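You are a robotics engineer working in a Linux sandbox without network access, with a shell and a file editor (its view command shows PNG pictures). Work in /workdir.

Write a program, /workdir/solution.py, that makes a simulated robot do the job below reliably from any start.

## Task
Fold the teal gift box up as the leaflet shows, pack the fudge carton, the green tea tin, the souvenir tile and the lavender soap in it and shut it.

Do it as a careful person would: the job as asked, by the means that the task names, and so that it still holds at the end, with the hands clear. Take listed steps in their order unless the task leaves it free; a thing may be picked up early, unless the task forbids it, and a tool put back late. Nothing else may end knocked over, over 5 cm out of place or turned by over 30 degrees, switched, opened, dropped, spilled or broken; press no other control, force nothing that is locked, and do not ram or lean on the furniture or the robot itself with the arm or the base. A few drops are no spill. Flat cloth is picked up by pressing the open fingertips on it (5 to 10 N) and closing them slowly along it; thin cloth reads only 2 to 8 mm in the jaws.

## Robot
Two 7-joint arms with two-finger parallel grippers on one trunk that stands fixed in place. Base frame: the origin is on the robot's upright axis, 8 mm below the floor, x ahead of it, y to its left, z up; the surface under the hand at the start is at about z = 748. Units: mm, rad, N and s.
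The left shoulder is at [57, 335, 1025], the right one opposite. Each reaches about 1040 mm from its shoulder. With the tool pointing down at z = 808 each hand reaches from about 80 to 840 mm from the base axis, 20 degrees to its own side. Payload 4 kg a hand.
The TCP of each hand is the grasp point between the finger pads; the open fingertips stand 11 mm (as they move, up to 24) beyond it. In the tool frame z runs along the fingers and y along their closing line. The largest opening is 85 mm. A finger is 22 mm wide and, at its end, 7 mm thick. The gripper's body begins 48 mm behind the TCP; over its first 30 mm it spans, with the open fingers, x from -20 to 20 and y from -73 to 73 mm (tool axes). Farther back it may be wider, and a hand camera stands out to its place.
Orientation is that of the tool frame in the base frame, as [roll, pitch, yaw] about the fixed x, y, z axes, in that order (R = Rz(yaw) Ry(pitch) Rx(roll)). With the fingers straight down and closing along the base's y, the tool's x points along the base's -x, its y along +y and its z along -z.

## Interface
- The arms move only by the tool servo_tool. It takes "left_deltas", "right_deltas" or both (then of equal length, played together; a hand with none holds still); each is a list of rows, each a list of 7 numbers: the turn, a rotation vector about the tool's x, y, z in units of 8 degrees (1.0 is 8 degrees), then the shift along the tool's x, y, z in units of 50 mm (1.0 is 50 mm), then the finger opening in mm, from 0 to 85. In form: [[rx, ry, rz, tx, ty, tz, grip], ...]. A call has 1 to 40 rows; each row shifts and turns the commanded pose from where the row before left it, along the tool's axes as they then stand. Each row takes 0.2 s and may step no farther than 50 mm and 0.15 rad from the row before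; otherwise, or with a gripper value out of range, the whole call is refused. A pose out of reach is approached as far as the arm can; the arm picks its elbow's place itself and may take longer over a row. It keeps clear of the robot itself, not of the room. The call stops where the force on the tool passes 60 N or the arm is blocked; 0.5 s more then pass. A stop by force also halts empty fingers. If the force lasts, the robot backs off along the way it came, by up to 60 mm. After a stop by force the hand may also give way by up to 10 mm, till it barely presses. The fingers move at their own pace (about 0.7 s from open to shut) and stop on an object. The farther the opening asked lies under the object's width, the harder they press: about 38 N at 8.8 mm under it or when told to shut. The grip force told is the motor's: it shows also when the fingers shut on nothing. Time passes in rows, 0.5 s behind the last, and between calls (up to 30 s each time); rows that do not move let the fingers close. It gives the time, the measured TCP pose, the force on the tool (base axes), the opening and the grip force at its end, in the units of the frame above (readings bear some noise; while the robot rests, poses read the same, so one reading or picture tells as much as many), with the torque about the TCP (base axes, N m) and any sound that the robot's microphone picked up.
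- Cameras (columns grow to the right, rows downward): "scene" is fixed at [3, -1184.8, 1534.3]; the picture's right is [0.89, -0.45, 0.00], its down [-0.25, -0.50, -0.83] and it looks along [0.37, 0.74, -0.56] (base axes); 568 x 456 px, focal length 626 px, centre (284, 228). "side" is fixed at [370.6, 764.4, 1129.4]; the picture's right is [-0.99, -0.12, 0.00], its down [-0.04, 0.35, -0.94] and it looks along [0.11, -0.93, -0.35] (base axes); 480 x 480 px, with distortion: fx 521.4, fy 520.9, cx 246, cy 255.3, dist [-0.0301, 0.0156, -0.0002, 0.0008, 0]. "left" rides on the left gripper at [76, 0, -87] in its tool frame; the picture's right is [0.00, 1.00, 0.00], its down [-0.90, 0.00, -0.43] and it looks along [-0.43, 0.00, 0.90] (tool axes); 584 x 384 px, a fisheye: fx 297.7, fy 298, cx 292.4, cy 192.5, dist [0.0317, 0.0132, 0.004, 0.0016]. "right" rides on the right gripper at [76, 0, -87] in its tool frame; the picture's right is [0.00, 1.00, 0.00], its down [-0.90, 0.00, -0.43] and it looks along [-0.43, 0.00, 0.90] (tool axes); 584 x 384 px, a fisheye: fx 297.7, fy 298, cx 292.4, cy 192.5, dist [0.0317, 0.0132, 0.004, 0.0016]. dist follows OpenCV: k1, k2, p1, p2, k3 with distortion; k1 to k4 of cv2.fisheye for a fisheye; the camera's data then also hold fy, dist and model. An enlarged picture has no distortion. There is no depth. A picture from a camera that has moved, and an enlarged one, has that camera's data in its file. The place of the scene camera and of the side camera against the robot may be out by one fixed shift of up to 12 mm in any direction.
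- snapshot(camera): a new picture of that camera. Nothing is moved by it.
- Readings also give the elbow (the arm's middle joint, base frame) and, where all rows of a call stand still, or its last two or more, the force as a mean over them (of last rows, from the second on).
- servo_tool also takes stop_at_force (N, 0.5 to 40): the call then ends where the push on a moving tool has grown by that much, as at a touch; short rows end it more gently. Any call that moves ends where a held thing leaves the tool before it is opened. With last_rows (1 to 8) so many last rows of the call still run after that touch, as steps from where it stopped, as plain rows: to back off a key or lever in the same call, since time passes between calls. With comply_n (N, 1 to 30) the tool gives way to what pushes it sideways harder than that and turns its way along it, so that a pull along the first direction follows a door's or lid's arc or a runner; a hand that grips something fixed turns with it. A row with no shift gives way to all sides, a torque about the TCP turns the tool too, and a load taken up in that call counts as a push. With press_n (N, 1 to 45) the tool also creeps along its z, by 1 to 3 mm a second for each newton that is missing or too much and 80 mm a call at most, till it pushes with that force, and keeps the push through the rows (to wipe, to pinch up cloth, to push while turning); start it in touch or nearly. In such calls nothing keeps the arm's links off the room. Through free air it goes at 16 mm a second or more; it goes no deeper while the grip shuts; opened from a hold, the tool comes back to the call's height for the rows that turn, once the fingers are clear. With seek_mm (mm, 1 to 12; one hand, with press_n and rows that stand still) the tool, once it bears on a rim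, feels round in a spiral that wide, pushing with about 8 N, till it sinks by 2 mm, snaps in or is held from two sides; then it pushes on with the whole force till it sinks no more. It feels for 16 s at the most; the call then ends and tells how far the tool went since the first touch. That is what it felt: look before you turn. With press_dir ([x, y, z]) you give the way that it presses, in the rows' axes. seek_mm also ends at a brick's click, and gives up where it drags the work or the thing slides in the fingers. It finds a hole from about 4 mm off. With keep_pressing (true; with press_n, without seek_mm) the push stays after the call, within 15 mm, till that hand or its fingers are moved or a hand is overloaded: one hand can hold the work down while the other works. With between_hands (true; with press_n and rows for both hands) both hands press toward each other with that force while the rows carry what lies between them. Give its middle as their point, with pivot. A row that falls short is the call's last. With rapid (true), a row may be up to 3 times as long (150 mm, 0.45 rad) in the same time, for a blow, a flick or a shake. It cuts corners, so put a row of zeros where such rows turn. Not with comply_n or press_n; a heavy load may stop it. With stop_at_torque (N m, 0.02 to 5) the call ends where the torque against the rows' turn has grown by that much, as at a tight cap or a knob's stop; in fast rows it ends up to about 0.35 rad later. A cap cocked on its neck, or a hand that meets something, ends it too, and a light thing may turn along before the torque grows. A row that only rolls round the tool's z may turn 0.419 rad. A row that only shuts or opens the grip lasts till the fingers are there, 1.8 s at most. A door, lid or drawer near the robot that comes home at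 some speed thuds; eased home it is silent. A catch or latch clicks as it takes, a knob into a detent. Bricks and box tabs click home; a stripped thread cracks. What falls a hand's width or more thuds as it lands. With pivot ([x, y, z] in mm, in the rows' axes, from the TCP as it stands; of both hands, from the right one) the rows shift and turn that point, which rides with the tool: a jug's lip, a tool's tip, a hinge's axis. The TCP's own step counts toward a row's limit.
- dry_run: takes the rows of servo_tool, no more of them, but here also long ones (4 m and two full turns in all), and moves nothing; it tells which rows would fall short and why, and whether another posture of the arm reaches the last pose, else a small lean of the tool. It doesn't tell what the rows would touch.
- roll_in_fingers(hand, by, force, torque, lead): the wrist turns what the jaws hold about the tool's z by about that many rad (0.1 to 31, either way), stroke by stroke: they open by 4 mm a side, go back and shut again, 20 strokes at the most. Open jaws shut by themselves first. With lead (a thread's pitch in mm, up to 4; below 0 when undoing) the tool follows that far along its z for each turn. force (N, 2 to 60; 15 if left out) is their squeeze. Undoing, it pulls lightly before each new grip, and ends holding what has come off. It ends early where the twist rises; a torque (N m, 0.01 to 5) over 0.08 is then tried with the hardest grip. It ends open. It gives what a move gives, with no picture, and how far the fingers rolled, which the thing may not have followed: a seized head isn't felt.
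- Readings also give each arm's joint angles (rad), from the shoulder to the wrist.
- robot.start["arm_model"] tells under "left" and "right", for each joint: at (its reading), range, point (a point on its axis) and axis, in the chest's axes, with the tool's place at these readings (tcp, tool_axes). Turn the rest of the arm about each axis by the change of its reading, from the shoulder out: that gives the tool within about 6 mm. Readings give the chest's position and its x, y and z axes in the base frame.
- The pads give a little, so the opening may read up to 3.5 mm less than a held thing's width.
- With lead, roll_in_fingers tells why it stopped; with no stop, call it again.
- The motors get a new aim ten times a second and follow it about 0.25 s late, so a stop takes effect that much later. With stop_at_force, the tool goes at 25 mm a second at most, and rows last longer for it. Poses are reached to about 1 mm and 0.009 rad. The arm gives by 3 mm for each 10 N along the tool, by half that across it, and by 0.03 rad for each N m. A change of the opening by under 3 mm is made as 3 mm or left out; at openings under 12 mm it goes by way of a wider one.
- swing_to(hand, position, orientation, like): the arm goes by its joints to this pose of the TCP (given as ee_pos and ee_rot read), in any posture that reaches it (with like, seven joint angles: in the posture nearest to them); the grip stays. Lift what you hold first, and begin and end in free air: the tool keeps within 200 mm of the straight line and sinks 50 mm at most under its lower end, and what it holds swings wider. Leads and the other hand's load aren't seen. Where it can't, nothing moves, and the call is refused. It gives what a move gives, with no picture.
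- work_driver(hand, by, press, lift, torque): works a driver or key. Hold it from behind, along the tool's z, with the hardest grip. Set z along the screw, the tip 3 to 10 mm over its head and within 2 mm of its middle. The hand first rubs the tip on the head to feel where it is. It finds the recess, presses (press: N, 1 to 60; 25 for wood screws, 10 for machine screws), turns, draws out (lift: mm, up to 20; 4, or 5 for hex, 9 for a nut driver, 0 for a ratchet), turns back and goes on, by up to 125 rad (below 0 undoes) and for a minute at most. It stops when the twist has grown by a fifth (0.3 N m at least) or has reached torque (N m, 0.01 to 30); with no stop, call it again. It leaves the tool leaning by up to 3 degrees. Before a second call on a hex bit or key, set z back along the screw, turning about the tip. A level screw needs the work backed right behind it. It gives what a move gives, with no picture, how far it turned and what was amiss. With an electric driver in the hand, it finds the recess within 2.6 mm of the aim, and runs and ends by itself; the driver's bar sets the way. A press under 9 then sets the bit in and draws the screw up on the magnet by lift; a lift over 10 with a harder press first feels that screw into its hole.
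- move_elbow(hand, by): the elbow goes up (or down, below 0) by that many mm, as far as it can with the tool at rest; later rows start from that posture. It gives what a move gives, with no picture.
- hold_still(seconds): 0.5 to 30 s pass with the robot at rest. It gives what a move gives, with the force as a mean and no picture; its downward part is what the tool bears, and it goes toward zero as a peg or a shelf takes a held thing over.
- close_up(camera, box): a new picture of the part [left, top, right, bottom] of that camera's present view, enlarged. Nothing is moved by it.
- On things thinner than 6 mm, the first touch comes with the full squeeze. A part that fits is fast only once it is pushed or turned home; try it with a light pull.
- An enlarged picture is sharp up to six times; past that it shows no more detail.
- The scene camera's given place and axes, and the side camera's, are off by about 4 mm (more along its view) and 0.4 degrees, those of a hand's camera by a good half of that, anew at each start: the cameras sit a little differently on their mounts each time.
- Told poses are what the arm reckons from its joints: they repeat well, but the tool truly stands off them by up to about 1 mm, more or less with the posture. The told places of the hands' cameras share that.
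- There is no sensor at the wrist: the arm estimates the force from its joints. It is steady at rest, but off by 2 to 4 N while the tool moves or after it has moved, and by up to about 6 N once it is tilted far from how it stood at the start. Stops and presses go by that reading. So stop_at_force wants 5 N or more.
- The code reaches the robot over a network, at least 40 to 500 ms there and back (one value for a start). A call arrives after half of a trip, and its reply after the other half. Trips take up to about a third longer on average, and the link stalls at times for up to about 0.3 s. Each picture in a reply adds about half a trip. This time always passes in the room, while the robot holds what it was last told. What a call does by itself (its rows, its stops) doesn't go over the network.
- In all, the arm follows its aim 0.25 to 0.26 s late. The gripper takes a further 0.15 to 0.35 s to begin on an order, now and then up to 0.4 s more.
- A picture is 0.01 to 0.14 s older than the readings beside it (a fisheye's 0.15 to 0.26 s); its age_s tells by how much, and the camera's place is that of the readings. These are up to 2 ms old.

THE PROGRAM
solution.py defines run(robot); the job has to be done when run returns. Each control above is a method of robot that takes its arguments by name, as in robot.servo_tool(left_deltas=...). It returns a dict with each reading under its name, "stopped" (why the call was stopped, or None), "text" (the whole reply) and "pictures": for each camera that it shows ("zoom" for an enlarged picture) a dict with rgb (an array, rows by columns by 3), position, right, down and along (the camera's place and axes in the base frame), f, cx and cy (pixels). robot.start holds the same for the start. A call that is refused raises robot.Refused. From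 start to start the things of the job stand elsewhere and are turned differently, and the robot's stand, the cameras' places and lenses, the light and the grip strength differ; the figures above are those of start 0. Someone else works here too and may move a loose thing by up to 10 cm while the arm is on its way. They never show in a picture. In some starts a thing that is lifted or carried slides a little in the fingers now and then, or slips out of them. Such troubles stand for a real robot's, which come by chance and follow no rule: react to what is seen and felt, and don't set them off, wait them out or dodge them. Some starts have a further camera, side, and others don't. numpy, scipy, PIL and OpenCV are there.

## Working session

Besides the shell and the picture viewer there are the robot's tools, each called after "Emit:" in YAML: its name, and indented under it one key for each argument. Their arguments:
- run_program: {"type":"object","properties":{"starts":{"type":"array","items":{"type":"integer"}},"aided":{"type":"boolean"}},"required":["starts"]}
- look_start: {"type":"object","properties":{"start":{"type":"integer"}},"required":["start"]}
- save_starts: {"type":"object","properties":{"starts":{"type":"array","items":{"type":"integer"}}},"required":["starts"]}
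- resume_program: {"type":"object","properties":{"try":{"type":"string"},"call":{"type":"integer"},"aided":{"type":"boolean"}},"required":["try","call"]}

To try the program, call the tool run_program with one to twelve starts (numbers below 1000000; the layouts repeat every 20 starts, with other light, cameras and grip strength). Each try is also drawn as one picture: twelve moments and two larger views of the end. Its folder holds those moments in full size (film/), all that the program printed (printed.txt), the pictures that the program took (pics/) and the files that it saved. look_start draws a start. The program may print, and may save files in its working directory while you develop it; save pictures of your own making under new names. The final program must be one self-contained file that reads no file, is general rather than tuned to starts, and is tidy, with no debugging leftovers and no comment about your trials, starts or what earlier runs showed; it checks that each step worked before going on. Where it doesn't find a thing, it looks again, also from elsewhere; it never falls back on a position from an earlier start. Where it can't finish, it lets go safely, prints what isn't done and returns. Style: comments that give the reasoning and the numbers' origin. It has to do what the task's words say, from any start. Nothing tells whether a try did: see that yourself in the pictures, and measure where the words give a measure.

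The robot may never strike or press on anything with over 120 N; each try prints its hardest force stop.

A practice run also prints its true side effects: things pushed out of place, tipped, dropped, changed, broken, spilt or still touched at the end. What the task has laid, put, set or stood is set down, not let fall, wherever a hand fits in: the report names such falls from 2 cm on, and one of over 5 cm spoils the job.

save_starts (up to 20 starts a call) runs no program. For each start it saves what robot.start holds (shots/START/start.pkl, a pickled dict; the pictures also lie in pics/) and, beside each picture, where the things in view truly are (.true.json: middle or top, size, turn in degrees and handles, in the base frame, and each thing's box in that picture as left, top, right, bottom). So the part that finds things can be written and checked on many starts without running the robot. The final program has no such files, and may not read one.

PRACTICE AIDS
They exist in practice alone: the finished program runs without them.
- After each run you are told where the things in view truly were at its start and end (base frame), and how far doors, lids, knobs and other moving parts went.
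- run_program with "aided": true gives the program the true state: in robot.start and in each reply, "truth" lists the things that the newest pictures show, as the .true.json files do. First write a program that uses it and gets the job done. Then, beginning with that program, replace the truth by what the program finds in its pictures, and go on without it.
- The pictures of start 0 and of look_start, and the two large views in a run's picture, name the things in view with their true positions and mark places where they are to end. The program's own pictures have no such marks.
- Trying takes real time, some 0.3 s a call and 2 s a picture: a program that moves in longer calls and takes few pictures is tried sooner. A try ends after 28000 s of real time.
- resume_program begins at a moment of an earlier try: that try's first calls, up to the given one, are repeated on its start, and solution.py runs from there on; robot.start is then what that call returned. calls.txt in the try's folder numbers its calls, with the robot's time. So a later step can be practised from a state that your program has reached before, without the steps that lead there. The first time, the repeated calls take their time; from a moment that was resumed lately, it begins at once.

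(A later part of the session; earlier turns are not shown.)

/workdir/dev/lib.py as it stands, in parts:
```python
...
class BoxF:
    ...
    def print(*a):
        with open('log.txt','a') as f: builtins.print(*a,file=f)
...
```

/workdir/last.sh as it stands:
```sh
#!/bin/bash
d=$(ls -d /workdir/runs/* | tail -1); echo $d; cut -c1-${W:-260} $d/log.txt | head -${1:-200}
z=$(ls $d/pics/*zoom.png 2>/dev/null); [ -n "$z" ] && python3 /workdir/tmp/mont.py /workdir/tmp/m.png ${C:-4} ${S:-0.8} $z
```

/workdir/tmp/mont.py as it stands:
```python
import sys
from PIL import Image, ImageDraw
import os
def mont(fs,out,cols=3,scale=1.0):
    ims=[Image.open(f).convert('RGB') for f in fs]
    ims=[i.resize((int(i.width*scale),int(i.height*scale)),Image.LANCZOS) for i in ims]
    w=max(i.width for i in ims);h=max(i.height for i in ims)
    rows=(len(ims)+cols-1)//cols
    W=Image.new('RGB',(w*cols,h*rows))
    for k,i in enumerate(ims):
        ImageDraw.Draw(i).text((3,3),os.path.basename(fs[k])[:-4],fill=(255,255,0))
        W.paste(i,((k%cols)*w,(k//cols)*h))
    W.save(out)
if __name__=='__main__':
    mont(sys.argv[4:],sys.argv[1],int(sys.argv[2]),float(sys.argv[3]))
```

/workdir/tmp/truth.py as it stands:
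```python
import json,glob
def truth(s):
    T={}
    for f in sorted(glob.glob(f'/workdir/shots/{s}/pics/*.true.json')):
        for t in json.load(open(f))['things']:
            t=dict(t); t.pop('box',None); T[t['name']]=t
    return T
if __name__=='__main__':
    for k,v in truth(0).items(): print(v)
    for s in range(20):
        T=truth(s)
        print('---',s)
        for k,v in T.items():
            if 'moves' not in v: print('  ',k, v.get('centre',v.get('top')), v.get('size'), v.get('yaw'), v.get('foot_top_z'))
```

Emit:
resume_program:
  try: "012_start11"
  call: 13
  aided: true

```text
start 11: the program ran to its end; ended at 43 s after 8 calls; force stops 0; side effects: gr box is still touched; gr box right side is still touched; picture: runs/015_start11/film.png
truly, at the start (base frame, mm): teal gift box middle [467.0, 40.0, 740.0], turned -178.0 degrees; fudge carton middle [498.0, 310.0, 749.0], turned -111.0 degrees; teal gift box inside top [467.0, 38.0, 742.0], turned -178.0 degrees; green tea tin middle [289.0, 285.0, 749.0], turned -66.0 degrees; souvenir tile middle [628.0, 226.0, 747.0], turned 78.0 degrees; lavender soap middle [474.0, -396.0, 749.0], turned 43.0 degrees; teal gift box inner wall middle [460.0, 215.0, 740.0], turned to -0.0 degrees (shut 90.0, open 0.0); teal gift box wall top middle [461.0, 185.0, 740.0], turned to -0.0 degrees (shut 90.0, open 0.0); teal gift box front wall middle [462.0, 154.0, 740.0], turned to -0.0 degrees (shut 90.0, open 0.0); teal gift box lid middle [476.0, -184.0, 740.0], turned to 0.0 degrees (shut 90.0, open 0.0); teal gift box back wall middle [472.0, -75.0, 740.0], turned to -0.0 degrees (shut 90.0, open 0.0); teal gift box right lid wing middle [368.0, -192.0, 740.0], turned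 to 0.0 degrees (shut 90.0, open 0.0); teal gift box right back ear middle [353.0, -78.0, 740.0], turned to 0.0 degrees (shut 90.0, open 0.0); teal gift box left front ear middle [581.0, 157.0, 740.0], turned to -0.0 degrees (shut 90.0, open 0.0); teal gift box right front ear middle [343.0, 147.0, 740.0], turned to -0.0 degrees (shut 90.0, open 0.0); teal gift box left lid wing middle [585.0, -183.0, 740.0], turned to 0.0 degrees (shut 90.0, open 0.0)
truly, at the end (base frame, mm): teal gift box middle [471.0, 41.0, 740.0], turned -178.0 degrees; fudge carton middle [498.0, 310.0, 749.0], turned -111.0 degrees; teal gift box inside top [471.0, 39.0, 742.0], turned -178.0 degrees; green tea tin middle [289.0, 285.0, 749.0], turned -66.0 degrees; souvenir tile middle [628.0, 226.0, 747.0], turned 78.0 degrees; lavender soap middle [474.0, -396.0, 749.0], turned 43.0 degrees; teal gift box right side middle [356.0, 37.0, 756.0], turned to 34.3 degrees (shut 90.0, open 0.0); teal gift box back wall middle [475.0, -73.0, 740.0], turned to 0.0 degrees (shut 90.0, open 0.0); teal gift box right back ear middle [361.0, -76.0, 756.0], turned to 0.1 degrees (shut 90.0, open 0.0); teal gift box left side middle [577.0, 45.0, 763.0], turned to 56.9 degrees (shut 90.0, open 0.0); teal gift box left back ear middle [582.0, -67.0, 763.0], turned to 0.0 degrees (shut 90.0, open 0.0); teal gift box right front ear middle [352.0, 149.0, 756.0], turned to 0.0 degrees (shut 90.0, open 0.0); teal gift box front wall middle [466.0, 155.0, 740.0], turned to 0.0 degrees (shut 90.0, open 0.0); teal gift box lid middle [479.0, -182.0, 740.0], turned to -0.0 degrees (shut 90.0, open 0.0); teal gift box left front ear middle [573.0, 158.0, 763.0], turned to -0.0 degrees (shut 90.0, open 0.0);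 teal gift box wall top middle [465.0, 186.0, 740.0], turned to -0.0 degrees (shut 90.0, open 0.0)
truly, parts that move: teal gift box inner wall turns from 90 (shut) to 0 (open) degrees: -0 at the start, -0 to -0 on the way, -0 at the end; teal gift box wall top turns from 90 (shut) to 0 (open) degrees: -0 at the start, -0 to -0 on the way, -0 at the end; teal gift box front wall turns from 90 (shut) to 0 (open) degrees: -0 at the start, -0 to -0 on the way, 0 at the end; teal gift box lid turns from 90 (shut) to 0 (open) degrees: 0 at the start, 0 to 0 on the way, -0 at the end; teal gift box back wall turns from 90 (shut) to 0 (open) degrees: -0 at the start, -0 to -0 on the way, 0 at the end; teal gift box right lid wing turns from 90 (shut) to 0 (open) degrees: 0 at the start, 0 to 0 on the way, 0 at the end; teal gift box right back ear turns from 90 (shut) to 0 (open) degrees: 0 at the start, 0 to 0.1 on the way, 0.1 at the end; teal gift box left front ear turns from 90 (shut) to 0 (open) degrees: -0 at the start, -0 to -0 on the way, -0 at the end
```

```bash
cd /workdir; ./last.sh
```

```text
/workdir/runs/015_start11
#1 37s (6, array([-178.4,    0.1,    0.8]))  l tip [154.9  13.9   0.1] F [11.8 -1.2  0.8] w 0.0 r tip [-2.8 38.6  9.4] F [-0.3  2.6 37.7] w 43.6 | ls=57 rs=0 box [469.0, 41.0, 740.0]-178.0 tilt 0
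#2 38s (12, array([-178.4,    0.2,    0.8]))  l tip [154.6  13.4   4.9] F [10.6  0.6 -0.3] w 0.0 r tip [-3.  38.7  9.4] F [-0.2  2.4 37.4] w 43.6 | ls=57 rs=5 box [470.0, 41.0, 740.0]-178.0 tilt 0
#3 39s (18, array([-178.4,    0.2,    0.9]))  l tip [153.8  13.5   8.3] F [11.7 -0.5 -1.5] w 0.0 r tip [-3.1 38.6  9.4] F [-0.4  2.2 37.3] w 43.6 | ls=57 rs=9 box [470.0, 41.0, 740.0]-178.0 tilt 0
#4 40s (24, array([-178.4,    0.2,    0.9]))  l tip [152.8  13.3  12.9] F [12.   0.7 -1.7] w 0.0 r tip [-3.2 38.6  9.4] F [-0.3  2.2 37.2] w 43.6 | ls=57 rs=14 box [470.0, 41.0, 740.0]-178.0 tilt 0
#5 40s (30, array([-178.4,    0.2,    1. ]))  l tip [151.6  13.1  17. ] F [12.3 -0.2 -2.5] w 0.0 r tip [-3.3 38.5  9.4] F [-0.4  2.2 37.6] w 43.6 | ls=57 rs=18 box [470.0, 41.0, 740.0]-178.0 tilt 0
#6 41s (36, array([-178.5,    0.3,    1. ]))  l tip [149.7  12.9  22.3] F [14.  -0.3  1.8] w 0.0 r tip [-3.4 38.5  9.4] F [-0.4  1.9 37.4] w 43.6 | ls=57 rs=24 box [470.0, 41.0, 740.0]-178.0 tilt 0
#7 42s (42, array([-178.4,    0.3,    1. ]))  l tip [147.3  13.1  26.4] F [14.4 -0.   4.9] w 0.0 r tip [-3.7 38.8  9.5] F [-0.5  2.1 37.3] w 43.6 | ls=57 rs=29 box [471.0, 41.0, 740.0]-178.0 tilt 0
#8 43s (48, array([-178.4,    0.3,    0.9]))  l tip [144.4  12.9  30.9] F [14.6 -1.3  4.2] w 0.0 r tip [-3.9 38.8  9.5] F [-0.8  1.9 37.1] w 43.6 | ls=57 rs=34 box [471.0, 41.0, 740.0]-178.0 tilt 0
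```

```bash
cd /workdir && ls . dev tmp runs && cat dev/lib.py
```

```text
.:
dev
last.sh
pics
runs
shots
solution.py
start0
tmp

dev:
e1.py
e2.py
e3.py
e4.py
e5.py
lib.py
mock.py
model.py
steps.py

runs:
002_start13
003_start0
004_start0
005_start0
006_start0
007_start0
008_start0
009_start0
010_start0
011_start11
012_start11
013_start11
014_start11
015_start11

tmp:
geo.py
m.png
mont.py
ov.py
r.png
rect.py
scenes0.png
scenes1.png
truth.py
import numpy as np, cv2, pickle, time
from scipy.spatial.transform import Rotation as Rot
D=np.radians
def unit(v):
    v=np.asarray(v,float); return v/np.linalg.norm(v)
def rz(a): return Rot.from_euler('z',a).as_matrix()
def rot(axis,a): return Rot.from_rotvec(unit(axis)*a).as_matrix()
def frame(z,y):
    z=unit(z); y=np.asarray(y,float); y=unit(y-z*(y@z)); return np.column_stack([np.cross(y,z),y,z])
def project(cam,P):
    P=np.asarray(P,float)-np.asarray(cam['position'])
    x,y,z=P@np.asarray(cam['right']),P@np.asarray(cam['down']),P@np.asarray(cam['along'])
    m=cam.get('model')
    if m=='fisheye':
        r=np.hypot(x,y)+1e-9; t=np.arctan2(r,z); k=cam['dist']; t2=t*t
        s=t*(1+t2*(k[0]+t2*(k[1]+t2*(k[2]+t2*k[3]))))/r; u,v=x*s,y*s
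    else:
        z=np.maximum(z,1e-3); u,v=x/z,y/z
        if m=='radial':
            k=cam['dist']; r2=np.minimum(u*u+v*v,1.5); g=1+r2*(k[0]+r2*(k[1]+r2*k[4]))
            u,v=u*g+2*k[2]*u*v+k[3]*(r2+2*u*u), v*g+k[2]*(r2+2*v*v)+2*k[3]*u*v
    return np.stack([cam['cx']+cam['f']*u,cam['cy']+cam.get('fy',cam['f'])*v],-1)
DOWN=np.diag([1.,-1,-1])
def join(a): return Rot.from_rotvec([a[1],a[2],0]).as_matrix()@rz(a[0])@DOWN
def split(h,R):
    ax=np.cross([0,0,-1.],R[:,2]); n=np.linalg.norm(ax); v=ax/max(n,1e-12)*np.arctan2(n,-R[2,2])
    x=Rot.from_rotvec(-v).apply(R[:,0]); mid=D(-45 if h=='left' else 45)
    return np.array([mid+(np.arctan2(x[1],x[0])-mid+np.pi)%(2*np.pi)-np.pi,v[0],v[1]])
class Rig:
    def __init__(s,robot):
        s.robot=robot; s.r=robot.start; s.T={}; s.take(robot.start)
        s.cmd={h:s.pose(h) for h in('left','right')}; s.cams=dict(robot.start.get('pictures') or {})
        s.grip={h:float(np.clip(s.r[h+'_width'],0,85)) for h in('left','right')}
        for h in s.grip:
            if s.grip[h]<2: s.grip[h]=0.
        if s.r['time']>0: s.restore()
    def restore(s):
        import glob
        for f in sorted(glob.glob('/workdir/runs/*/state.pkl'))[::-1]:
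            for key,v in pickle.load(open(f,'rb')):
                if key==s.key(): s.cmd,s.grip,s.cams,s.mem,T=v; s.T={**T,**s.T}; print('restored',f); return
    def key(s): return (s.r['time'],tuple(s.r['left_ee_pos']),tuple(s.r['right_ee_pos']))
    def save(s):
        if type(s.robot).__name__=='Mock': return
        s.hist.append((s.key(),(dict(s.cmd),dict(s.grip),s.cams,dict(s.mem),dict(s.T)))); pickle.dump(s.hist,open('state.pkl','wb'))
    hist=[]; mem={}
    n=-1
    def take(s,r):
        s.n+=1
        if 'left_ee_pos' in r: s.r=r
        for t in r.get('truth') or []: s.T[t['name'].replace('teal gift box ','')]=t
        return r
    def pose(s,h): return np.array(s.r[h+'_ee_pos'],float),Rot.from_euler('xyz',s.r[h+'_ee_rot']).as_matrix()
    def force(s,h): return np.array(s.r[h+'_contact_force'])
    def angles(s): return ' '.join(f"{''.join(w[0] for w in k.split())}={v['now']:.0f}" for k,v in sorted(s.T.items()) if 'now' in v and abs(v['now'])>0.4)+' box '+str(s.T['teal gift box']['centre'])+str(s.T['teal gift box']['yaw'])+' tilt '+str(s.T['teal gift box']['tilt'])
    def move(s,step=40.,turn=0.14,**kw):
        paths={h:kw.pop(h) for h in('left','right') if h in kw}
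        paths={h:(p if isinstance(p,list) else [p]) for h,p in paths.items()}
        cur={h:s.cmd[h] for h in paths}; rows={h:[] for h in paths}; segs=[]
        for i in range(max(len(p) for p in paths.values())):
            seg={}; n=1
            for h,p in paths.items():
                w=p[min(i,len(p)-1)]
                P=cur[h][0] if w[0] is None else np.asarray(w[0],float); R=cur[h][1] if w[1] is None else w[1]
                if len(w)>2: s.grip[h]=float(w[2])
                a0,a1=split(h,cur[h][1]),split(h,R)
                Rs=[join(a0+(a1-a0)*k/8) for k in range(9)]
                ang=8*max(Rot.from_matrix(Rs[k].T@Rs[k+1]).magnitude() for k in range(8))
                n=max(n,int(np.ceil(np.linalg.norm(P-cur[h][0])/step-1e-6)),int(np.ceil(ang/turn)))
                seg[h]=(P,a0,a1)
            segs+=[i]*n
            for h,(P,a0,a1) in seg.items():
                Rk=cur[h][1]; dp=(P-cur[h][0])/n
                for k in range(n):
                    Rn=join(a0+(a1-a0)*(k+1)/n); rv=Rot.from_matrix(Rk.T@Rn).as_rotvec()
                    rows[h].append([*map(float,rv/D(8)),*map(float,Rk.T@dp/50),s.grip[h]]); Rk=Rn
                cur[h]=(P,Rk)
        N=len(next(iter(rows.values())))
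        for a in range(0,N,40):
            r=s.take(s.robot.servo_tool(**{h+'_deltas':rows[h][a:a+40] for h in rows},**kw))
            extra=[l for l in r['text'].split('\n') if l and not l.startswith(('left_','right_','left j','right j','time','chest'))]
            if extra: print('NOTE',extra)
            if r['stopped'] and 'as was asked' not in r['stopped'] and 'left the tool' not in r['stopped']: raise RuntimeError(r['stopped'])
            if r['stopped']: break
        for h in paths: s.cmd[h]=s.pose(h) if r['stopped'] else cur[h]
        s.err={h:np.round(s.pose(h)[0]-cur[h][0],1) for h in paths}
        s.save()
        if r['stopped'] and 'left the tool' in r['stopped']:
            k=a+int(r['stopped'].split('row ')[1].split()[0])-1; i=segs[k]
            return s.move(step,turn,**{h:p[min(i,len(p)-1):] for h,p in paths.items()},**kw)
        return r
    def free(s,**kw):
        r=s.move(**kw)
        for h,e in s.err.items():
            if np.linalg.norm(e)>2.5: print('SHORT',h,e,s.r[h+'_joint angles']); s.sync(h)
        return r
    def snap(s,c): return s.take(s.robot.snapshot(camera=c))
    def zoom(s,c,P,size=150):
        if c not in s.cams: s.cams[c]=s.snap(c)['pictures'][c]
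        cam=s.cams[c]; uv=project(cam,P); d=(np.asarray(P)-cam['position'])@cam['along']; w=size*cam['f']/d/2
        H,W=cam['rgb'].shape[:2]; h=w*H/W
        return s.take(s.robot.close_up(camera=c,box=[int(max(0,uv[0]-w)),int(max(0,uv[1]-h)),int(min(W,uv[0]+w)),int(min(H,uv[1]+h))]))

    def sync(s,*hs):
        for h in hs: s.cmd[h]=s.pose(h)
def reach(w): return 24-56.9+np.sqrt(57.15**2-(w/2-5.3)**2)
class BoxF:
    def __init__(s,c,yaw): s.c=np.array(c,float); s.R=rz(yaw); s.yaw=yaw
    def w(s,p): return s.c+np.asarray(p,float)@s.R.T
    def l(s,P): return (np.asarray(P)-s.c)@s.R
    def tip(s,p,R,w=0):
        Rw=s.R@R; return (s.w(p)-Rw[:,2]*reach(w),Rw,w)
def hand(cam_az,lean_az=0,lean=0):
    """camera side (tool +x) toward cam_az; wrist leaning toward lean_az"""
    a=D(cam_az); x=np.array([np.cos(a),np.sin(a),0]); z=np.array([0,0,-1.]); R=np.column_stack([x,np.cross(z,x),z])
    return rot([-np.sin(D(lean_az)),np.cos(D(lean_az)),0],D(lean))@R
def rep(g,B,tag,*hs):
    t=''
    for h in hs:
        p,R=g.pose(h); t+=f" {h[0]} tip {np.round(B.l(p+R[:,2]*reach(g.r[h+'_width'])),1)} F {np.round(g.force(h)@B.R,1)} w {g.r[h+'_width']}"
    print(f"#{g.n} {g.r['time']:.0f}s",tag,t,'|',g.angles())
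np.set_printoptions(suppress=True,precision=1,linewidth=200)
import builtins
if __name__!='lib':
    def print(*a):
        with open('log.txt','a') as f: builtins.print(*a,file=f)
def pt(B,p,R,w=0,off=(0,0,0)):
    """pose that puts tool point off (from the tip's middle) at box point p"""
    return B.tip(np.asarray(p,float)-R@np.asarray(off,float),R,w)
def expect(B,**k): pass
```

```bash
cd /workdir && cat dev/steps.py dev/e4.py dev/model.py dev/mock.py last.sh
```

```text
def boxf(g,z):
    b=g.T['teal gift box']; return BoxF([*b['centre'][:2],z],D(b['yaw']))
def sin(a): return np.sin(D(a))
def cos(a): return np.cos(D(a))
def side(g,B,sx,over=118,y=15):
    az=0 if sx>0 else 180
    def P(u,z,lean=0,y=y): return pt(B,[sx*(91.5+u),y,z],hand(az,az,lean),0,(-11,0,0))
    g.free(left=[P(63,90,y=-110),P(63,60),P(63,10)])
    g.move(left=[P(61,-2),P(55,-3),P(44,-5)],step=4); rep(g,B,'edge','left')
    g.move(left=[P(44*cos(a)+3*sin(a),44*sin(a)-3*cos(a)) for a in range(6,49,6)],step=6); rep(g,B,'48','left')
    g.move(left=[P(46,38),P(62,30),P(62,7,10)],step=10); rep(g,B,'regrab','left')
    g.move(left=[P(48,7,10),P(38,22,10),P(22,32,10),P(0,35)],step=6); rep(g,B,'90','left')
    u=33.5/np.tan(D(over))+1.5/sin(over)-3
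    g.move(left=[P(u,35)],step=5); rep(g,B,'over','left')
    g.move(left=[P(15,38),P(20,90),P(20,90,y=-110)],step=20); rep(g,B,'rel')
    expect(B,**{'lr'[sx>0]+'s':90})
def ear(g,B,h,sx,sy,over=120):
    def P(a,z=26,r=38,gap=0):
        a=D(a); d=np.array([-sx*np.sin(a),sy*np.cos(a),0]); n=np.array([sx*np.cos(a),sy*np.sin(a),0])
        R=hand(180)
        ext=11*abs(n[0])+8*abs(n[1])
        return B.tip(np.array([sx*91.5,sy*83.3,z])+d*r+n*(ext+1.5+gap),R)
    g.free(**{h:[P(0,90,gap=10),P(0,gap=10)]})
    g.move(**{h:[P(a) for a in range(0,over+1,10)]},step=8); rep(g,B,'ear',h)
    g.move(**{h:[P(over-20),P(75),P(75,90)]},step=14); rep(g,B,'rel')
    expect(B,**{'lr'[sx>0]+'fb'[sy>0]+'e':90})
def run(robot):
    g=Rig(robot); B=boxf(g,739); expect(B)
    RB=hand(-90,90,36)
    g.free(right=[B.tip([0,40,70],RB,40),B.tip([0,40,18],RB,40)])
    g.move(right=B.tip([0,40,-10],RB,40),step=4); rep(g,B,'hold','right')
    g.zoom('scene',B.w([0,-30,30]),400)
    side(g,B,-1); g.zoom('side',B.w([0,-30,60]),400)
    side(g,B,1,over=126); g.zoom('side',B.w([0,-30,30]),300)
    ear(g,B,'left',1,-1); ear(g,B,'left',-1,-1,130)
    g.zoom('side',B.w([0,-30,30]),300);g.zoom('scene',B.w([0,-30,30]),400)
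import numpy as np, pickle, functools
from scipy.spatial.transform import Rotation as Rot
from scipy.spatial import cKDTree
def reach(w): return 24-56.9+np.sqrt(57.15**2-(w/2-5.3)**2)
def boxpts(lo,hi,d=5):
    g=[np.linspace(a,b,max(2,int(abs(b-a)/d)+1)) for a,b in zip(lo,hi)]
    P=np.stack(np.meshgrid(*g,indexing='ij'),-1); m=np.ones(P.shape[:3],bool); m[1:-1,1:-1,1:-1]=False
    return P[m]
def bar(a,b,hx,r,d=5):
    a,b=np.array(a,float),np.array(b,float); L=np.linalg.norm(b-a); u=(b-a)/L; n=np.array([-u[1],u[0]])
    P=boxpts([-hx,-r*.7,-r],[hx,L+r*.7,r],d); yz=a+P[:,1:2]*u+P[:,2:3]*n
    return np.column_stack([P[:,0],yz])
def cyl(r0,r1,z0,z1,d=7):
    out=[]
    for t in np.linspace(0,1,int(abs(z1-z0)/d)+2):
        r=r0+(r1-r0)*t; a=np.linspace(0,2*np.pi,int(2*np.pi*r/d),endpoint=False); out.append(np.column_stack([r*np.cos(a),r*np.sin(a),0*a+z0+(z1-z0)*t]))
    return np.vstack(out)
@functools.lru_cache(None)
def handparts(w):
    t=reach(w); h=w/2; P={}
    kn=(np.interp(w,[0,45,85],[57,62,62]),np.interp(w,[0,85],[-63,-87]))
    f={'pad':boxpts([-11,h,t-37.5],[11,h+7,t],2.5),'back':boxpts([-7.5,h+7,t-40],[7.5,h+14,t-6],2.5),'foll':bar([h+7,t-44],[h+25,t-50],13.5,6.5,3),
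       'coup':bar([h+25,t-50],kn,13.5,6,4),'inner':bar([h+7,t-44],[12.7,-77],19.5,5.5,4),'drv':bar(kn,[31,-83],8,7)}
    for k,v in f.items(): P[k]=np.vstack([v,v*[1,-1,1]])
    P['palm']=np.vstack([boxpts([-15,-20,-70],[15,20,-48]),boxpts([-15,-41,-100],[15,41,-70])])
    P['body']=np.vstack([cyl(20,38,-84,-92),cyl(38,38,-92,-180),cyl(38,46,-180,-240,10),cyl(46,46,-240,-345,10)])
    P['xbox']=boxpts([-56,-18,-122],[-28,18,-77])
    P['cam']=np.vstack([boxpts([-13,-14,-26],[13,14,0])@Rot.from_euler('y',-25.5,degrees=True).as_matrix().T+[78,0,-82],boxpts([38,-5,-122],[76,5,-105])])
    P['vis']=boxpts([30,-45,-168],[84,45,-138],7)
    return P
@functools.lru_cache(None)
def handpts(w):
    P=handparts(w); return np.vstack(list(P.values())),np.concatenate([[k]*len(v) for k,v in P.items()])
class Kin:
    def __init__(s,start,h):
        m=start['arm_model'][h]; s.q0=np.array(m['at']); s.lim=np.array(m['range']); C=np.array(start['chest axes']).T; c=np.array(start['chest position'])
        s.pt=np.array(m['point'])@C.T+c; s.ax=np.array(m['axis'])@C.T; s.ax/=np.linalg.norm(s.ax,axis=1,keepdims=True); s.p=C@m['tcp']+c; s.R=Rot.from_matrix(C@np.array(m['tool_axes']).T).as_matrix()
    def fk(s,q):
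        R=np.eye(3); t=np.zeros(3); pts=[];axs=[]; Q=Rot.from_rotvec(s.ax*(q-s.q0)[:,None]).as_matrix()
        for i in range(7):
            pts.append(R@s.pt[i]+t); axs.append(R@s.ax[i]); t=t+R@(s.pt[i]-Q[i]@s.pt[i]); R=R@Q[i]
        return R@s.p+t,R@s.R,np.array(pts),np.array(axs)
    def ik(s,q,P,Rt,it=12,gain=0.0):
        q=np.array(q,float)
        for k in range(it):
            p,R,pts,axs=s.fk(q); e=np.r_[(P-p)/300,Rot.from_matrix(Rt@R.T).as_rotvec()]
            J=np.vstack([np.cross(axs,p-pts).T/300,axs.T]); Ji=J.T@np.linalg.inv(J@J.T+1e-4*np.eye(6))
            push=np.maximum(0,s.lim[:,0]+.25-q)-np.maximum(0,q-s.lim[:,1]+.25)
            dq=Ji@e+(np.eye(7)-Ji@J)@(push*.5+(gain*(s.q0-q)*[1,1,1,1,1,1,0] if k==0 else 0))
            q=np.clip(q+dq*min(1,.3/np.abs(dq).max()) if np.abs(dq).max()>0 else q,s.lim[:,0],s.lim[:,1])
            if np.abs(e).max()<3e-4 and k>1: break
        p,R,_,_=s.fk(q); return q,max(np.linalg.norm(P-p),300*Rot.from_matrix(Rt@R.T).magnitude())
def mir(P,sx=1,sy=1): return [(x*sx,y*sy) for x,y in P]
def sym(P): return P+mir(P,-1)[::-1]
EAR=[(94.5,83.3),(145,83.3),(145,124),(135.5,143),(94.5,143)]
WING=[(87,148),(96,150),(105,156),(114,166),(124,181),(133,200),(133,280),(87,297)]
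PANELS={'base':(None,None,None,sym([(91.5,-86.5),(91.5,86.5)])),
 'fw':('base',(0,-86.5),(-1,0),sym([(93,-86.5),(93,-141.5)])),'wt':('fw',(0,-141.5),(-1,0),sym([(89,-141.5),(89,-148.1)])),'iw':('wt',(0,-148.1),(-1,0),sym([(89,-148.1),(86.3,-201.8)])),
 'bw':('base',(0,86.5),(1,0),sym([(91,86.5),(91,141.5)])),'l':('bw',(0,141.5),(1,0),sym([(87,141.5),(87,304.5)])),'lf':('l',(0,304.5),(1,0),sym([(82,304.5),(70,350.5)]))}
for n,sx in(('l',-1),('r',1)):
    PANELS[n+'s']=('base',(sx*91.5,0),(0,-sx),mir([(91.5,-83.3),(146.5,-83.3),(146.5,83.3),(91.5,83.3)],sx))
    PANELS[n+'fe']=(n+'s',(0,-83.3),(-1,0),mir(EAR,sx,-1)); PANELS[n+'be']=(n+'s',(0,83.3),(1,0),mir(EAR,sx))
    PANELS[n+'lw']=('l',(sx*87,0),(0,-sx),mir(WING,sx))
def fold(name,P,ang):
    P=np.array(P,float)
    while PANELS[name][0]:
        par,pv,ax,_=PANELS[name]; pv=np.array([*pv,1.5]); P=Rot.from_rotvec(np.array([*ax,0.])*np.radians(ang.get(name,0))).apply(P-pv)+pv; name=par
    return P
@functools.lru_cache(None)
def panelpts(name,d=4):
    import cv2
    poly=np.array(PANELS[name][3],np.float32); lo,hi=poly.min(0),poly.max(0)
    return np.array([(x,y,1.5) for x in np.linspace(lo[0],hi[0],int((hi[0]-lo[0])/d)+2) for y in np.linspace(lo[1],hi[1],int((hi[1]-lo[1])/d)+2) if cv2.pointPolygonTest(poly,(float(x),float(y)),True)>-.5])
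import sys,json; sys.path[:0]=['/workdir/dev','/workdir/tmp']
from model import *
from truth import truth
H=('left','right')
def segd(a,b,c,d):
    t=np.linspace(0,1,15)[:,None]; return np.linalg.norm((a+(b-a)*t)[:,None]-(c+(d-c)*t)[None],axis=-1).min()
class Mock:
    class Refused(Exception): pass
    mock=True
    def __init__(s,n,quiet=False):
        s.start=pickle.load(open(f'/workdir/shots/{n}/start.pkl','rb')); s.start['truth']=list(truth(n).values())
        s.K={h:Kin(s.start,h) for h in H}; s.q={h:s.K[h].q0 for h in H}; s.c={h:(np.array(s.start[h+'_ee_pos']),Rot.from_euler('xyz',s.start[h+'_ee_rot']).as_matrix()) for h in H}
        s.w={h:85 for h in H}; s.t=0; s.n=0; s.B=None; s.ang={}; s.z=truth(n)['teal gift box']['foot_top_z'][0]; s.quiet=quiet; s.log=[]; s.tag=''
    def reply(s):
        r=dict(s.start); r['time']=s.t; r['text']=''; s.n+=1
        for h in H:
            r[h+'_ee_pos']=list(s.c[h][0]); r[h+'_ee_rot']=list(Rot.from_matrix(s.c[h][1]).as_euler('xyz')); r[h+'_width']=s.w[h]; r[h+'_joint angles']=list(s.q[h])
        return r
    def check(s,M,moving):
        def put(k,v,info):
            if k not in M or v<M[k][0]: M[k]=(round(float(v),1),info)
        P={};N={};J={}
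        for h in H:
            p,N[h]=handpts(int(s.w[h])); P[h]=p@s.c[h][1].T+s.c[h][0]; J[h]=s.K[h].fk(s.q[h])[2]
        d,i=cKDTree(P['left']).query(P['right'],distance_upper_bound=40); k=d.argmin()
        if d[k]<40: put('hands',d[k],f"L:{N['left'][i[k]]} R:{N['right'][k]}")
        put('arms',min(segd(J['left'][a],J['left'][a+2],J['right'][b],J['right'][b+2]) for a in(1,3) for b in(1,3))-105,'')
        for h,o in(H,H[::-1]):
            t=np.linspace(0,1,12)[:,None]; put('arms',cKDTree(P[h][::5]).query(J[o][3]+(J[o][5]-J[o][3])*t)[0].min()-52,h+' hand')
        for h in moving:
            m=~np.isin(N[h],['pad','back']); k=P[h][m,2].argmin(); put('table',P[h][m][k,2]-s.z,h+':'+N[h][m][k])
            mg=np.minimum(s.q[h]-s.K[h].lim[:,0],s.K[h].lim[:,1]-s.q[h]); put('joint',np.degrees(mg.min()),f'{h}:q{mg.argmin()+1}')
            if s.B is not None:
                key=(tuple(sorted(s.ang.items())),id(s.B))
                if getattr(s,'key',None)!=key:
                    s.key=key; s.bn=np.concatenate([[n]*len(panelpts(n)) for n in PANELS]); s.bt=cKDTree(s.B.w(np.vstack([fold(n,panelpts(n),s.ang) for n in PANELS])))
                d,i=s.bt.query(P[h][m],distance_upper_bound=15); k=d.argmin()
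                if d[k]<15: put('box',d[k]-1.5,f'{h}:{N[h][m][k]}-{s.bn[i[k]]}')
    def servo_tool(s,left_deltas=None,right_deltas=None,**kw):
        rows={h:r for h,r in zip(H,(left_deltas,right_deltas)) if r}; M={}; n=len(next(iter(rows.values())))
        for k in range(n):
            for h,r in rows.items():
                r=np.array(r[k]); p,R=s.c[h]; assert np.linalg.norm(r[:3])*np.radians(8)<=.15 and np.linalg.norm(r[3:6])<=1 and 0<=r[6]<=85
                s.c[h]=(p+R@r[3:6]*50,R@Rot.from_rotvec(r[:3]*np.radians(8)).as_matrix()); s.w[h]=r[6]
                s.q[h],e=s.K[h].ik(s.q[h],*s.c[h],gain=.05)
                if e>2 and e>-M.get('short',(0,))[0]: M['short']=(-round(e),h)
            if k%2==0 or k==n-1: s.check(M,rows)
        s.t+=n*.2+1; r=s.reply(); s.log.append((s.n,s.tag,M))
        lim=dict(hands=18,arms=25,table=25,joint=8,box=5,short=0); bad={k:v for k,v in M.items() if v[0]<lim[k]}
        if bad and not s.quiet: print('   !!',s.n,' '.join(f'{k}={v[0]}({v[1]})' for k,v in bad.items()))
        return r
    def __getattr__(s,k):
        if k in('snapshot','close_up','hold_still'): return lambda **kw: s.reply()
        raise AttributeError(k)
if __name__=='__main__':
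    ns={'__name__':'lib'}; exec(open('/workdir/solution.py').read(),ns); m=Mock(int(sys.argv[1]))
    ns['rep']=lambda g,B,tag,*a: print(f'#{m.n} {tag}',end='; ')
    def expect(B,**k): m.B=B; m.ang.update(k)
    ns['expect']=expect
    ns['run'](m); print('time',m.t)
#!/bin/bash
d=$(ls -d /workdir/runs/* | tail -1); echo $d; cut -c1-${W:-260} $d/log.txt | head -${1:-200}
z=$(ls $d/pics/*zoom.png 2>/dev/null); [ -n "$z" ] && python3 /workdir/tmp/mont.py /workdir/tmp/m.png ${C:-4} ${S:-0.8} $z
```

```bash
cd /workdir && ls start0/pics pics runs/012_start11 runs/012_start11/film && cat runs/012_start11/log.txt | cut -c1-250 && cat runs/015_start11/log.txt | cut -c1-250; cat dev/e5.py; python3 -c "
import sys; sys.path.insert(0,'tmp')
from truth import truth
import json
for k,v in truth(11).items(): print(k,v)
"
```

```text
pics:

runs/012_start11:
calls.txt
film
film.png
log.txt
pics
printed.txt
solution.py

runs/012_start11/film:
00_0s.png
01_5s.png
02_12s.png
03_19s.png
04_24s.png
05_34s.png
06_41s.png
07_46s.png
08_55s.png
09_62s.png
10_68s.png
11_70s.png

start0/pics:
000_left.json
000_left.png
000_right.json
000_right.png
000_scene.json
000_scene.png
000_side.json
000_side.png
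#2 5s hold  r tip [-1.1 40.3  9.5] F [ 2.3  3.9 38.1] w 43.6 |  box [467.0, 40.0, 740.0]-178.0 tilt 0
#5 14s edge  l tip [-157.4   14.4   -0.3] F [-16.4   1.6   1. ] w 0.0 |  box [467.0, 40.0, 740.0]-177.0 tilt 0
#6 17s 48  l tip [-142.2   13.6   37.3] F [-11.   -0.2   4.2] w 0.0 | ls=43 box [466.0, 40.0, 740.0]-177.0 tilt 0
#7 19s regrab  l tip [-164.5   15.6    7.4] F [ 0.9 -1.3  4. ] w 0.0 | ls=17 box [466.0, 40.0, 740.0]-177.0 tilt 0
#8 22s 90  l tip [-103.4   15.1   36.9] F [-3.9  1.6 -0.6] w 0.0 | ls=90 box [466.0, 40.0, 740.0]-177.0 tilt 0
#9 24s over  l tip [-85.4  14.4  37.5] F [-3.3 -0.8  0.8] w 0.0 | ls=116 box [466.0, 40.0, 740.0]-177.0 tilt 0
#10 27s rel  | ls=57 box [466.0, 40.0, 740.0]-177.0 tilt 0
#13 36s edge  l tip [158.   14.7  -0.1] F [18.7 -1.3 13.5] w 0.0 | ls=57 box [466.0, 41.0, 740.0]-177.0 tilt 0
#14 39s 48  l tip [134.5  14.2  30.8] F [ 0.3 -0.6  0.7] w 0.0 | ls=57 rs=8 box [471.0, 41.0, 740.0]-178.0 tilt 0
#15 41s regrab  l tip [164.8  14.2   5.6] F [-1.   0.6  1.3] w 0.0 | ls=57 rs=8 box [471.0, 41.0, 740.0]-178.0 tilt 0
#16 45s 90  l tip [103.3  14.8  36.6] F [-0.3 -0.9  1.3] w 0.0 | ls=57 rs=8 box [476.0, 41.0, 740.0]-178.0 tilt 0
#17 46s over  l tip [77.5 14.  36.3] F [-0.1  0.1  1.6] w 0.0 | ls=57 rs=8 box [476.0, 41.0, 740.0]-178.0 tilt 0
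#18 50s rel  | ls=57 rs=8 box [476.0, 41.0, 740.0]-178.0 tilt 0
#21 60s ear  l tip [ 51.6 -77.8  26.6] F [-0.9 -0.3  0.9] w 0.0 | ls=57 rs=8 box [476.0, 41.0, 740.0]-178.0 tilt 0
#22 62s rel  | ls=57 rs=8 box [476.0, 41.0, 740.0]-178.0 tilt 0
#24 68s ear  l tip [-53.1 -71.2  27.1] F [-0.6  0.4  0.3] w 0.0 | lfe=-2 ls=49 rs=8 box [476.0, 41.0, 740.0]-178.0 tilt 0
#25 70s rel  | lfe=-2 ls=49 rs=8 box [476.0, 41.0, 740.0]-178.0 tilt 0
#1 37s (6, array([-178.4,    0.1,    0.8]))  l tip [154.9  13.9   0.1] F [11.8 -1.2  0.8] w 0.0 r tip [-2.8 38.6  9.4] F [-0.3  2.6 37.7] w 43.6 | ls=57 rs=0 box [469.0, 41.0, 740.0]-178.0 tilt 0
#2 38s (12, array([-178.4,    0.2,    0.8]))  l tip [154.6  13.4   4.9] F [10.6  0.6 -0.3] w 0.0 r tip [-3.  38.7  9.4] F [-0.2  2.4 37.4] w 43.6 | ls=57 rs=5 box [470.0, 41.0, 740.0]-178.0 tilt 0
#3 39s (18, array([-178.4,    0.2,    0.9]))  l tip [153.8  13.5   8.3] F [11.7 -0.5 -1.5] w 0.0 r tip [-3.1 38.6  9.4] F [-0.4  2.2 37.3] w 43.6 | ls=57 rs=9 box [470.0, 41.0, 740.0]-178.0 tilt 0
#4 40s (24, array([-178.4,    0.2,    0.9]))  l tip [152.8  13.3  12.9] F [12.   0.7 -1.7] w 0.0 r tip [-3.2 38.6  9.4] F [-0.3  2.2 37.2] w 43.6 | ls=57 rs=14 box [470.0, 41.0, 740.0]-178.0 tilt 0
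#5 40s (30, array([-178.4,    0.2,    1. ]))  l tip [151.6  13.1  17. ] F [12.3 -0.2 -2.5] w 0.0 r tip [-3.3 38.5  9.4] F [-0.4  2.2 37.6] w 43.6 | ls=57 rs=18 box [470.0, 41.0, 740.0]-178.0 tilt 0
#6 41s (36, array([-178.5,    0.3,    1. ]))  l tip [149.7  12.9  22.3] F [14.  -0.3  1.8] w 0.0 r tip [-3.4 38.5  9.4] F [-0.4  1.9 37.4] w 43.6 | ls=57 rs=24 box [470.0, 41.0, 740.0]-178.0 tilt 0
#7 42s (42, array([-178.4,    0.3,    1. ]))  l tip [147.3  13.1  26.4] F [14.4 -0.   4.9] w 0.0 r tip [-3.7 38.8  9.5] F [-0.5  2.1 37.3] w 43.6 | ls=57 rs=29 box [471.0, 41.0, 740.0]-178.0 tilt 0
#8 43s (48, array([-178.4,    0.3,    0.9]))  l tip [144.4  12.9  30.9] F [14.6 -1.3  4.2] w 0.0 r tip [-3.9 38.8  9.5] F [-0.8  1.9 37.1] w 43.6 | ls=57 rs=34 box [471.0, 41.0, 740.0]-178.0 tilt 0
def run(robot):
    g=Rig(robot); B=BoxF([467,40,739],D(-178)); g.grip['right']=40
    RB=hand(-90,90,36); g.cmd['right']=B.tip([0,40,-10],RB,40)[:2]
    def P(u,z,lean=0,y=15): return pt(B,[(91.5+u),y,z],hand(0,0,lean),0,(-11,0,0))
    g.cmd['left']=P(44,-5)[:2]
    for a in range(6,49,6):
        g.move(left=P(44*cos(a)+3*sin(a),44*sin(a)-3*cos(a)),step=6); rep(g,B,(a,np.degrees(split('left',g.pose('left')[1]))),'left','right')
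teal gift box {'name': 'teal gift box', 'centre': [467.0, 40.0, 740.0], 'size': [183.0, 173.0, 3.0], 'yaw': -178.0, 'tilt': 0, 'foot_top_z': [739.0, 742.0]}
fudge carton {'name': 'fudge carton', 'centre': [498.0, 310.0, 749.0], 'size': [85.0, 42.0, 20.0], 'yaw': -111.0, 'tilt': 0, 'foot_top_z': [739.0, 759.0]}
teal gift box inside {'name': 'teal gift box inside', 'top': [467.0, 38.0, 742.0], 'size': [156.0, 136.0], 'yaw': -178.0}
green tea tin {'name': 'green tea tin', 'centre': [289.0, 285.0, 749.0], 'size': [52.0, 52.0, 21.0], 'yaw': -66.0, 'tilt': 0, 'foot_top_z': [739.0, 760.0]}
souvenir tile {'name': 'souvenir tile', 'centre': [628.0, 226.0, 747.0], 'size': [50.0, 50.0, 16.0], 'yaw': 78.0, 'tilt': 0, 'foot_top_z': [739.0, 755.0]}
lavender soap {'name': 'lavender soap', 'centre': [474.0, -396.0, 749.0], 'size': [70.0, 44.0, 20.0], 'yaw': 43.0, 'tilt': 0, 'foot_top_z': [739.0, 759.0]}
teal gift box inner wall {'name': 'teal gift box inner wall', 'centre': [460.0, 215.0, 740.0], 'handles': [[459.0, 234.0, 740.0]], 'moves': 'turns', 'axis': [1.0, 0.04, 0.0], 'pivot': [461.0, 188.0, 740.0], 'now': -0.0, 'shut_open': [90.0, 0.0]}
teal gift box wall top {'name': 'teal gift box wall top', 'centre': [461.0, 185.0, 740.0], 'moves': 'turns', 'axis': [1.0, 0.04, 0.0], 'pivot': [461.0, 181.0, 740.0], 'now': -0.0, 'shut_open': [90.0, 0.0]}
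teal gift box front wall {'name': 'teal gift box front wall', 'centre': [462.0, 154.0, 740.0], 'moves': 'turns', 'axis': [1.0, 0.04, 0.0], 'pivot': [463.0, 126.0, 740.0], 'now': -0.0, 'shut_open': [90.0, 0.0]}
teal gift box lid {'name': 'teal gift box lid', 'centre': [476.0, -184.0, 740.0], 'moves': 'turns', 'axis': [-1.0, -0.04, 0.0], 'pivot': [473.0, -102.0, 740.0], 'now': 0.0, 'shut_open': [90.0, 0.0]}
teal gift box back wall {'name': 'teal gift box back wall', 'centre': [472.0, -75.0, 740.0], 'moves': 'turns', 'axis': [-1.0, -0.04, 0.0], 'pivot': [471.0, -47.0, 740.0], 'now': -0.0, 'shut_open': [90.0, 0.0]}
teal gift box right lid wing {'name': 'teal gift box right lid wing', 'centre': [368.0, -192.0, 740.0], 'handles': [[351.0, -205.0, 740.0]], 'moves': 'turns', 'axis': [-0.04, 1.0, 0.0], 'pivot': [389.0, -187.0, 740.0], 'now': 0.0, 'shut_open': [90.0, 0.0]}
teal gift box right back ear {'name': 'teal gift box right back ear', 'centre': [353.0, -78.0, 740.0], 'handles': [[358.0, -100.0, 740.0]], 'moves': 'turns', 'axis': [-1.0, -0.04, 0.0], 'pivot': [351.0, -49.0, 740.0], 'now': 0.0, 'shut_open': [90.0, 0.0]}
teal gift box left front ear {'name': 'teal gift box left front ear', 'centre': [581.0, 157.0, 740.0], 'handles': [[569.0, 179.0, 740.0]], 'moves': 'turns', 'axis': [1.0, 0.04, 0.0], 'pivot': [583.0, 128.0, 740.0], 'now': -0.0, 'shut_open': [90.0, 0.0]}
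teal gift box right front ear {'name': 'teal gift box right front ear', 'centre': [343.0, 147.0, 740.0], 'handles': [[347.0, 170.0, 740.0]], 'moves': 'turns', 'axis': [1.0, 0.04, 0.0], 'pivot': [344.0, 118.0, 740.0], 'now': -0.0, 'shut_open': [90.0, 0.0]}
teal gift box left lid wing {'name': 'teal gift box left lid wing', 'centre': [585.0, -183.0, 740.0], 'handles': [[603.0, -195.0, 740.0]], 'moves': 'turns', 'axis': [0.04, -1.0, 0.0], 'pivot': [563.0, -180.0, 740.0], 'now': 0.0, 'shut_open': [90.0, 0.0]}
```

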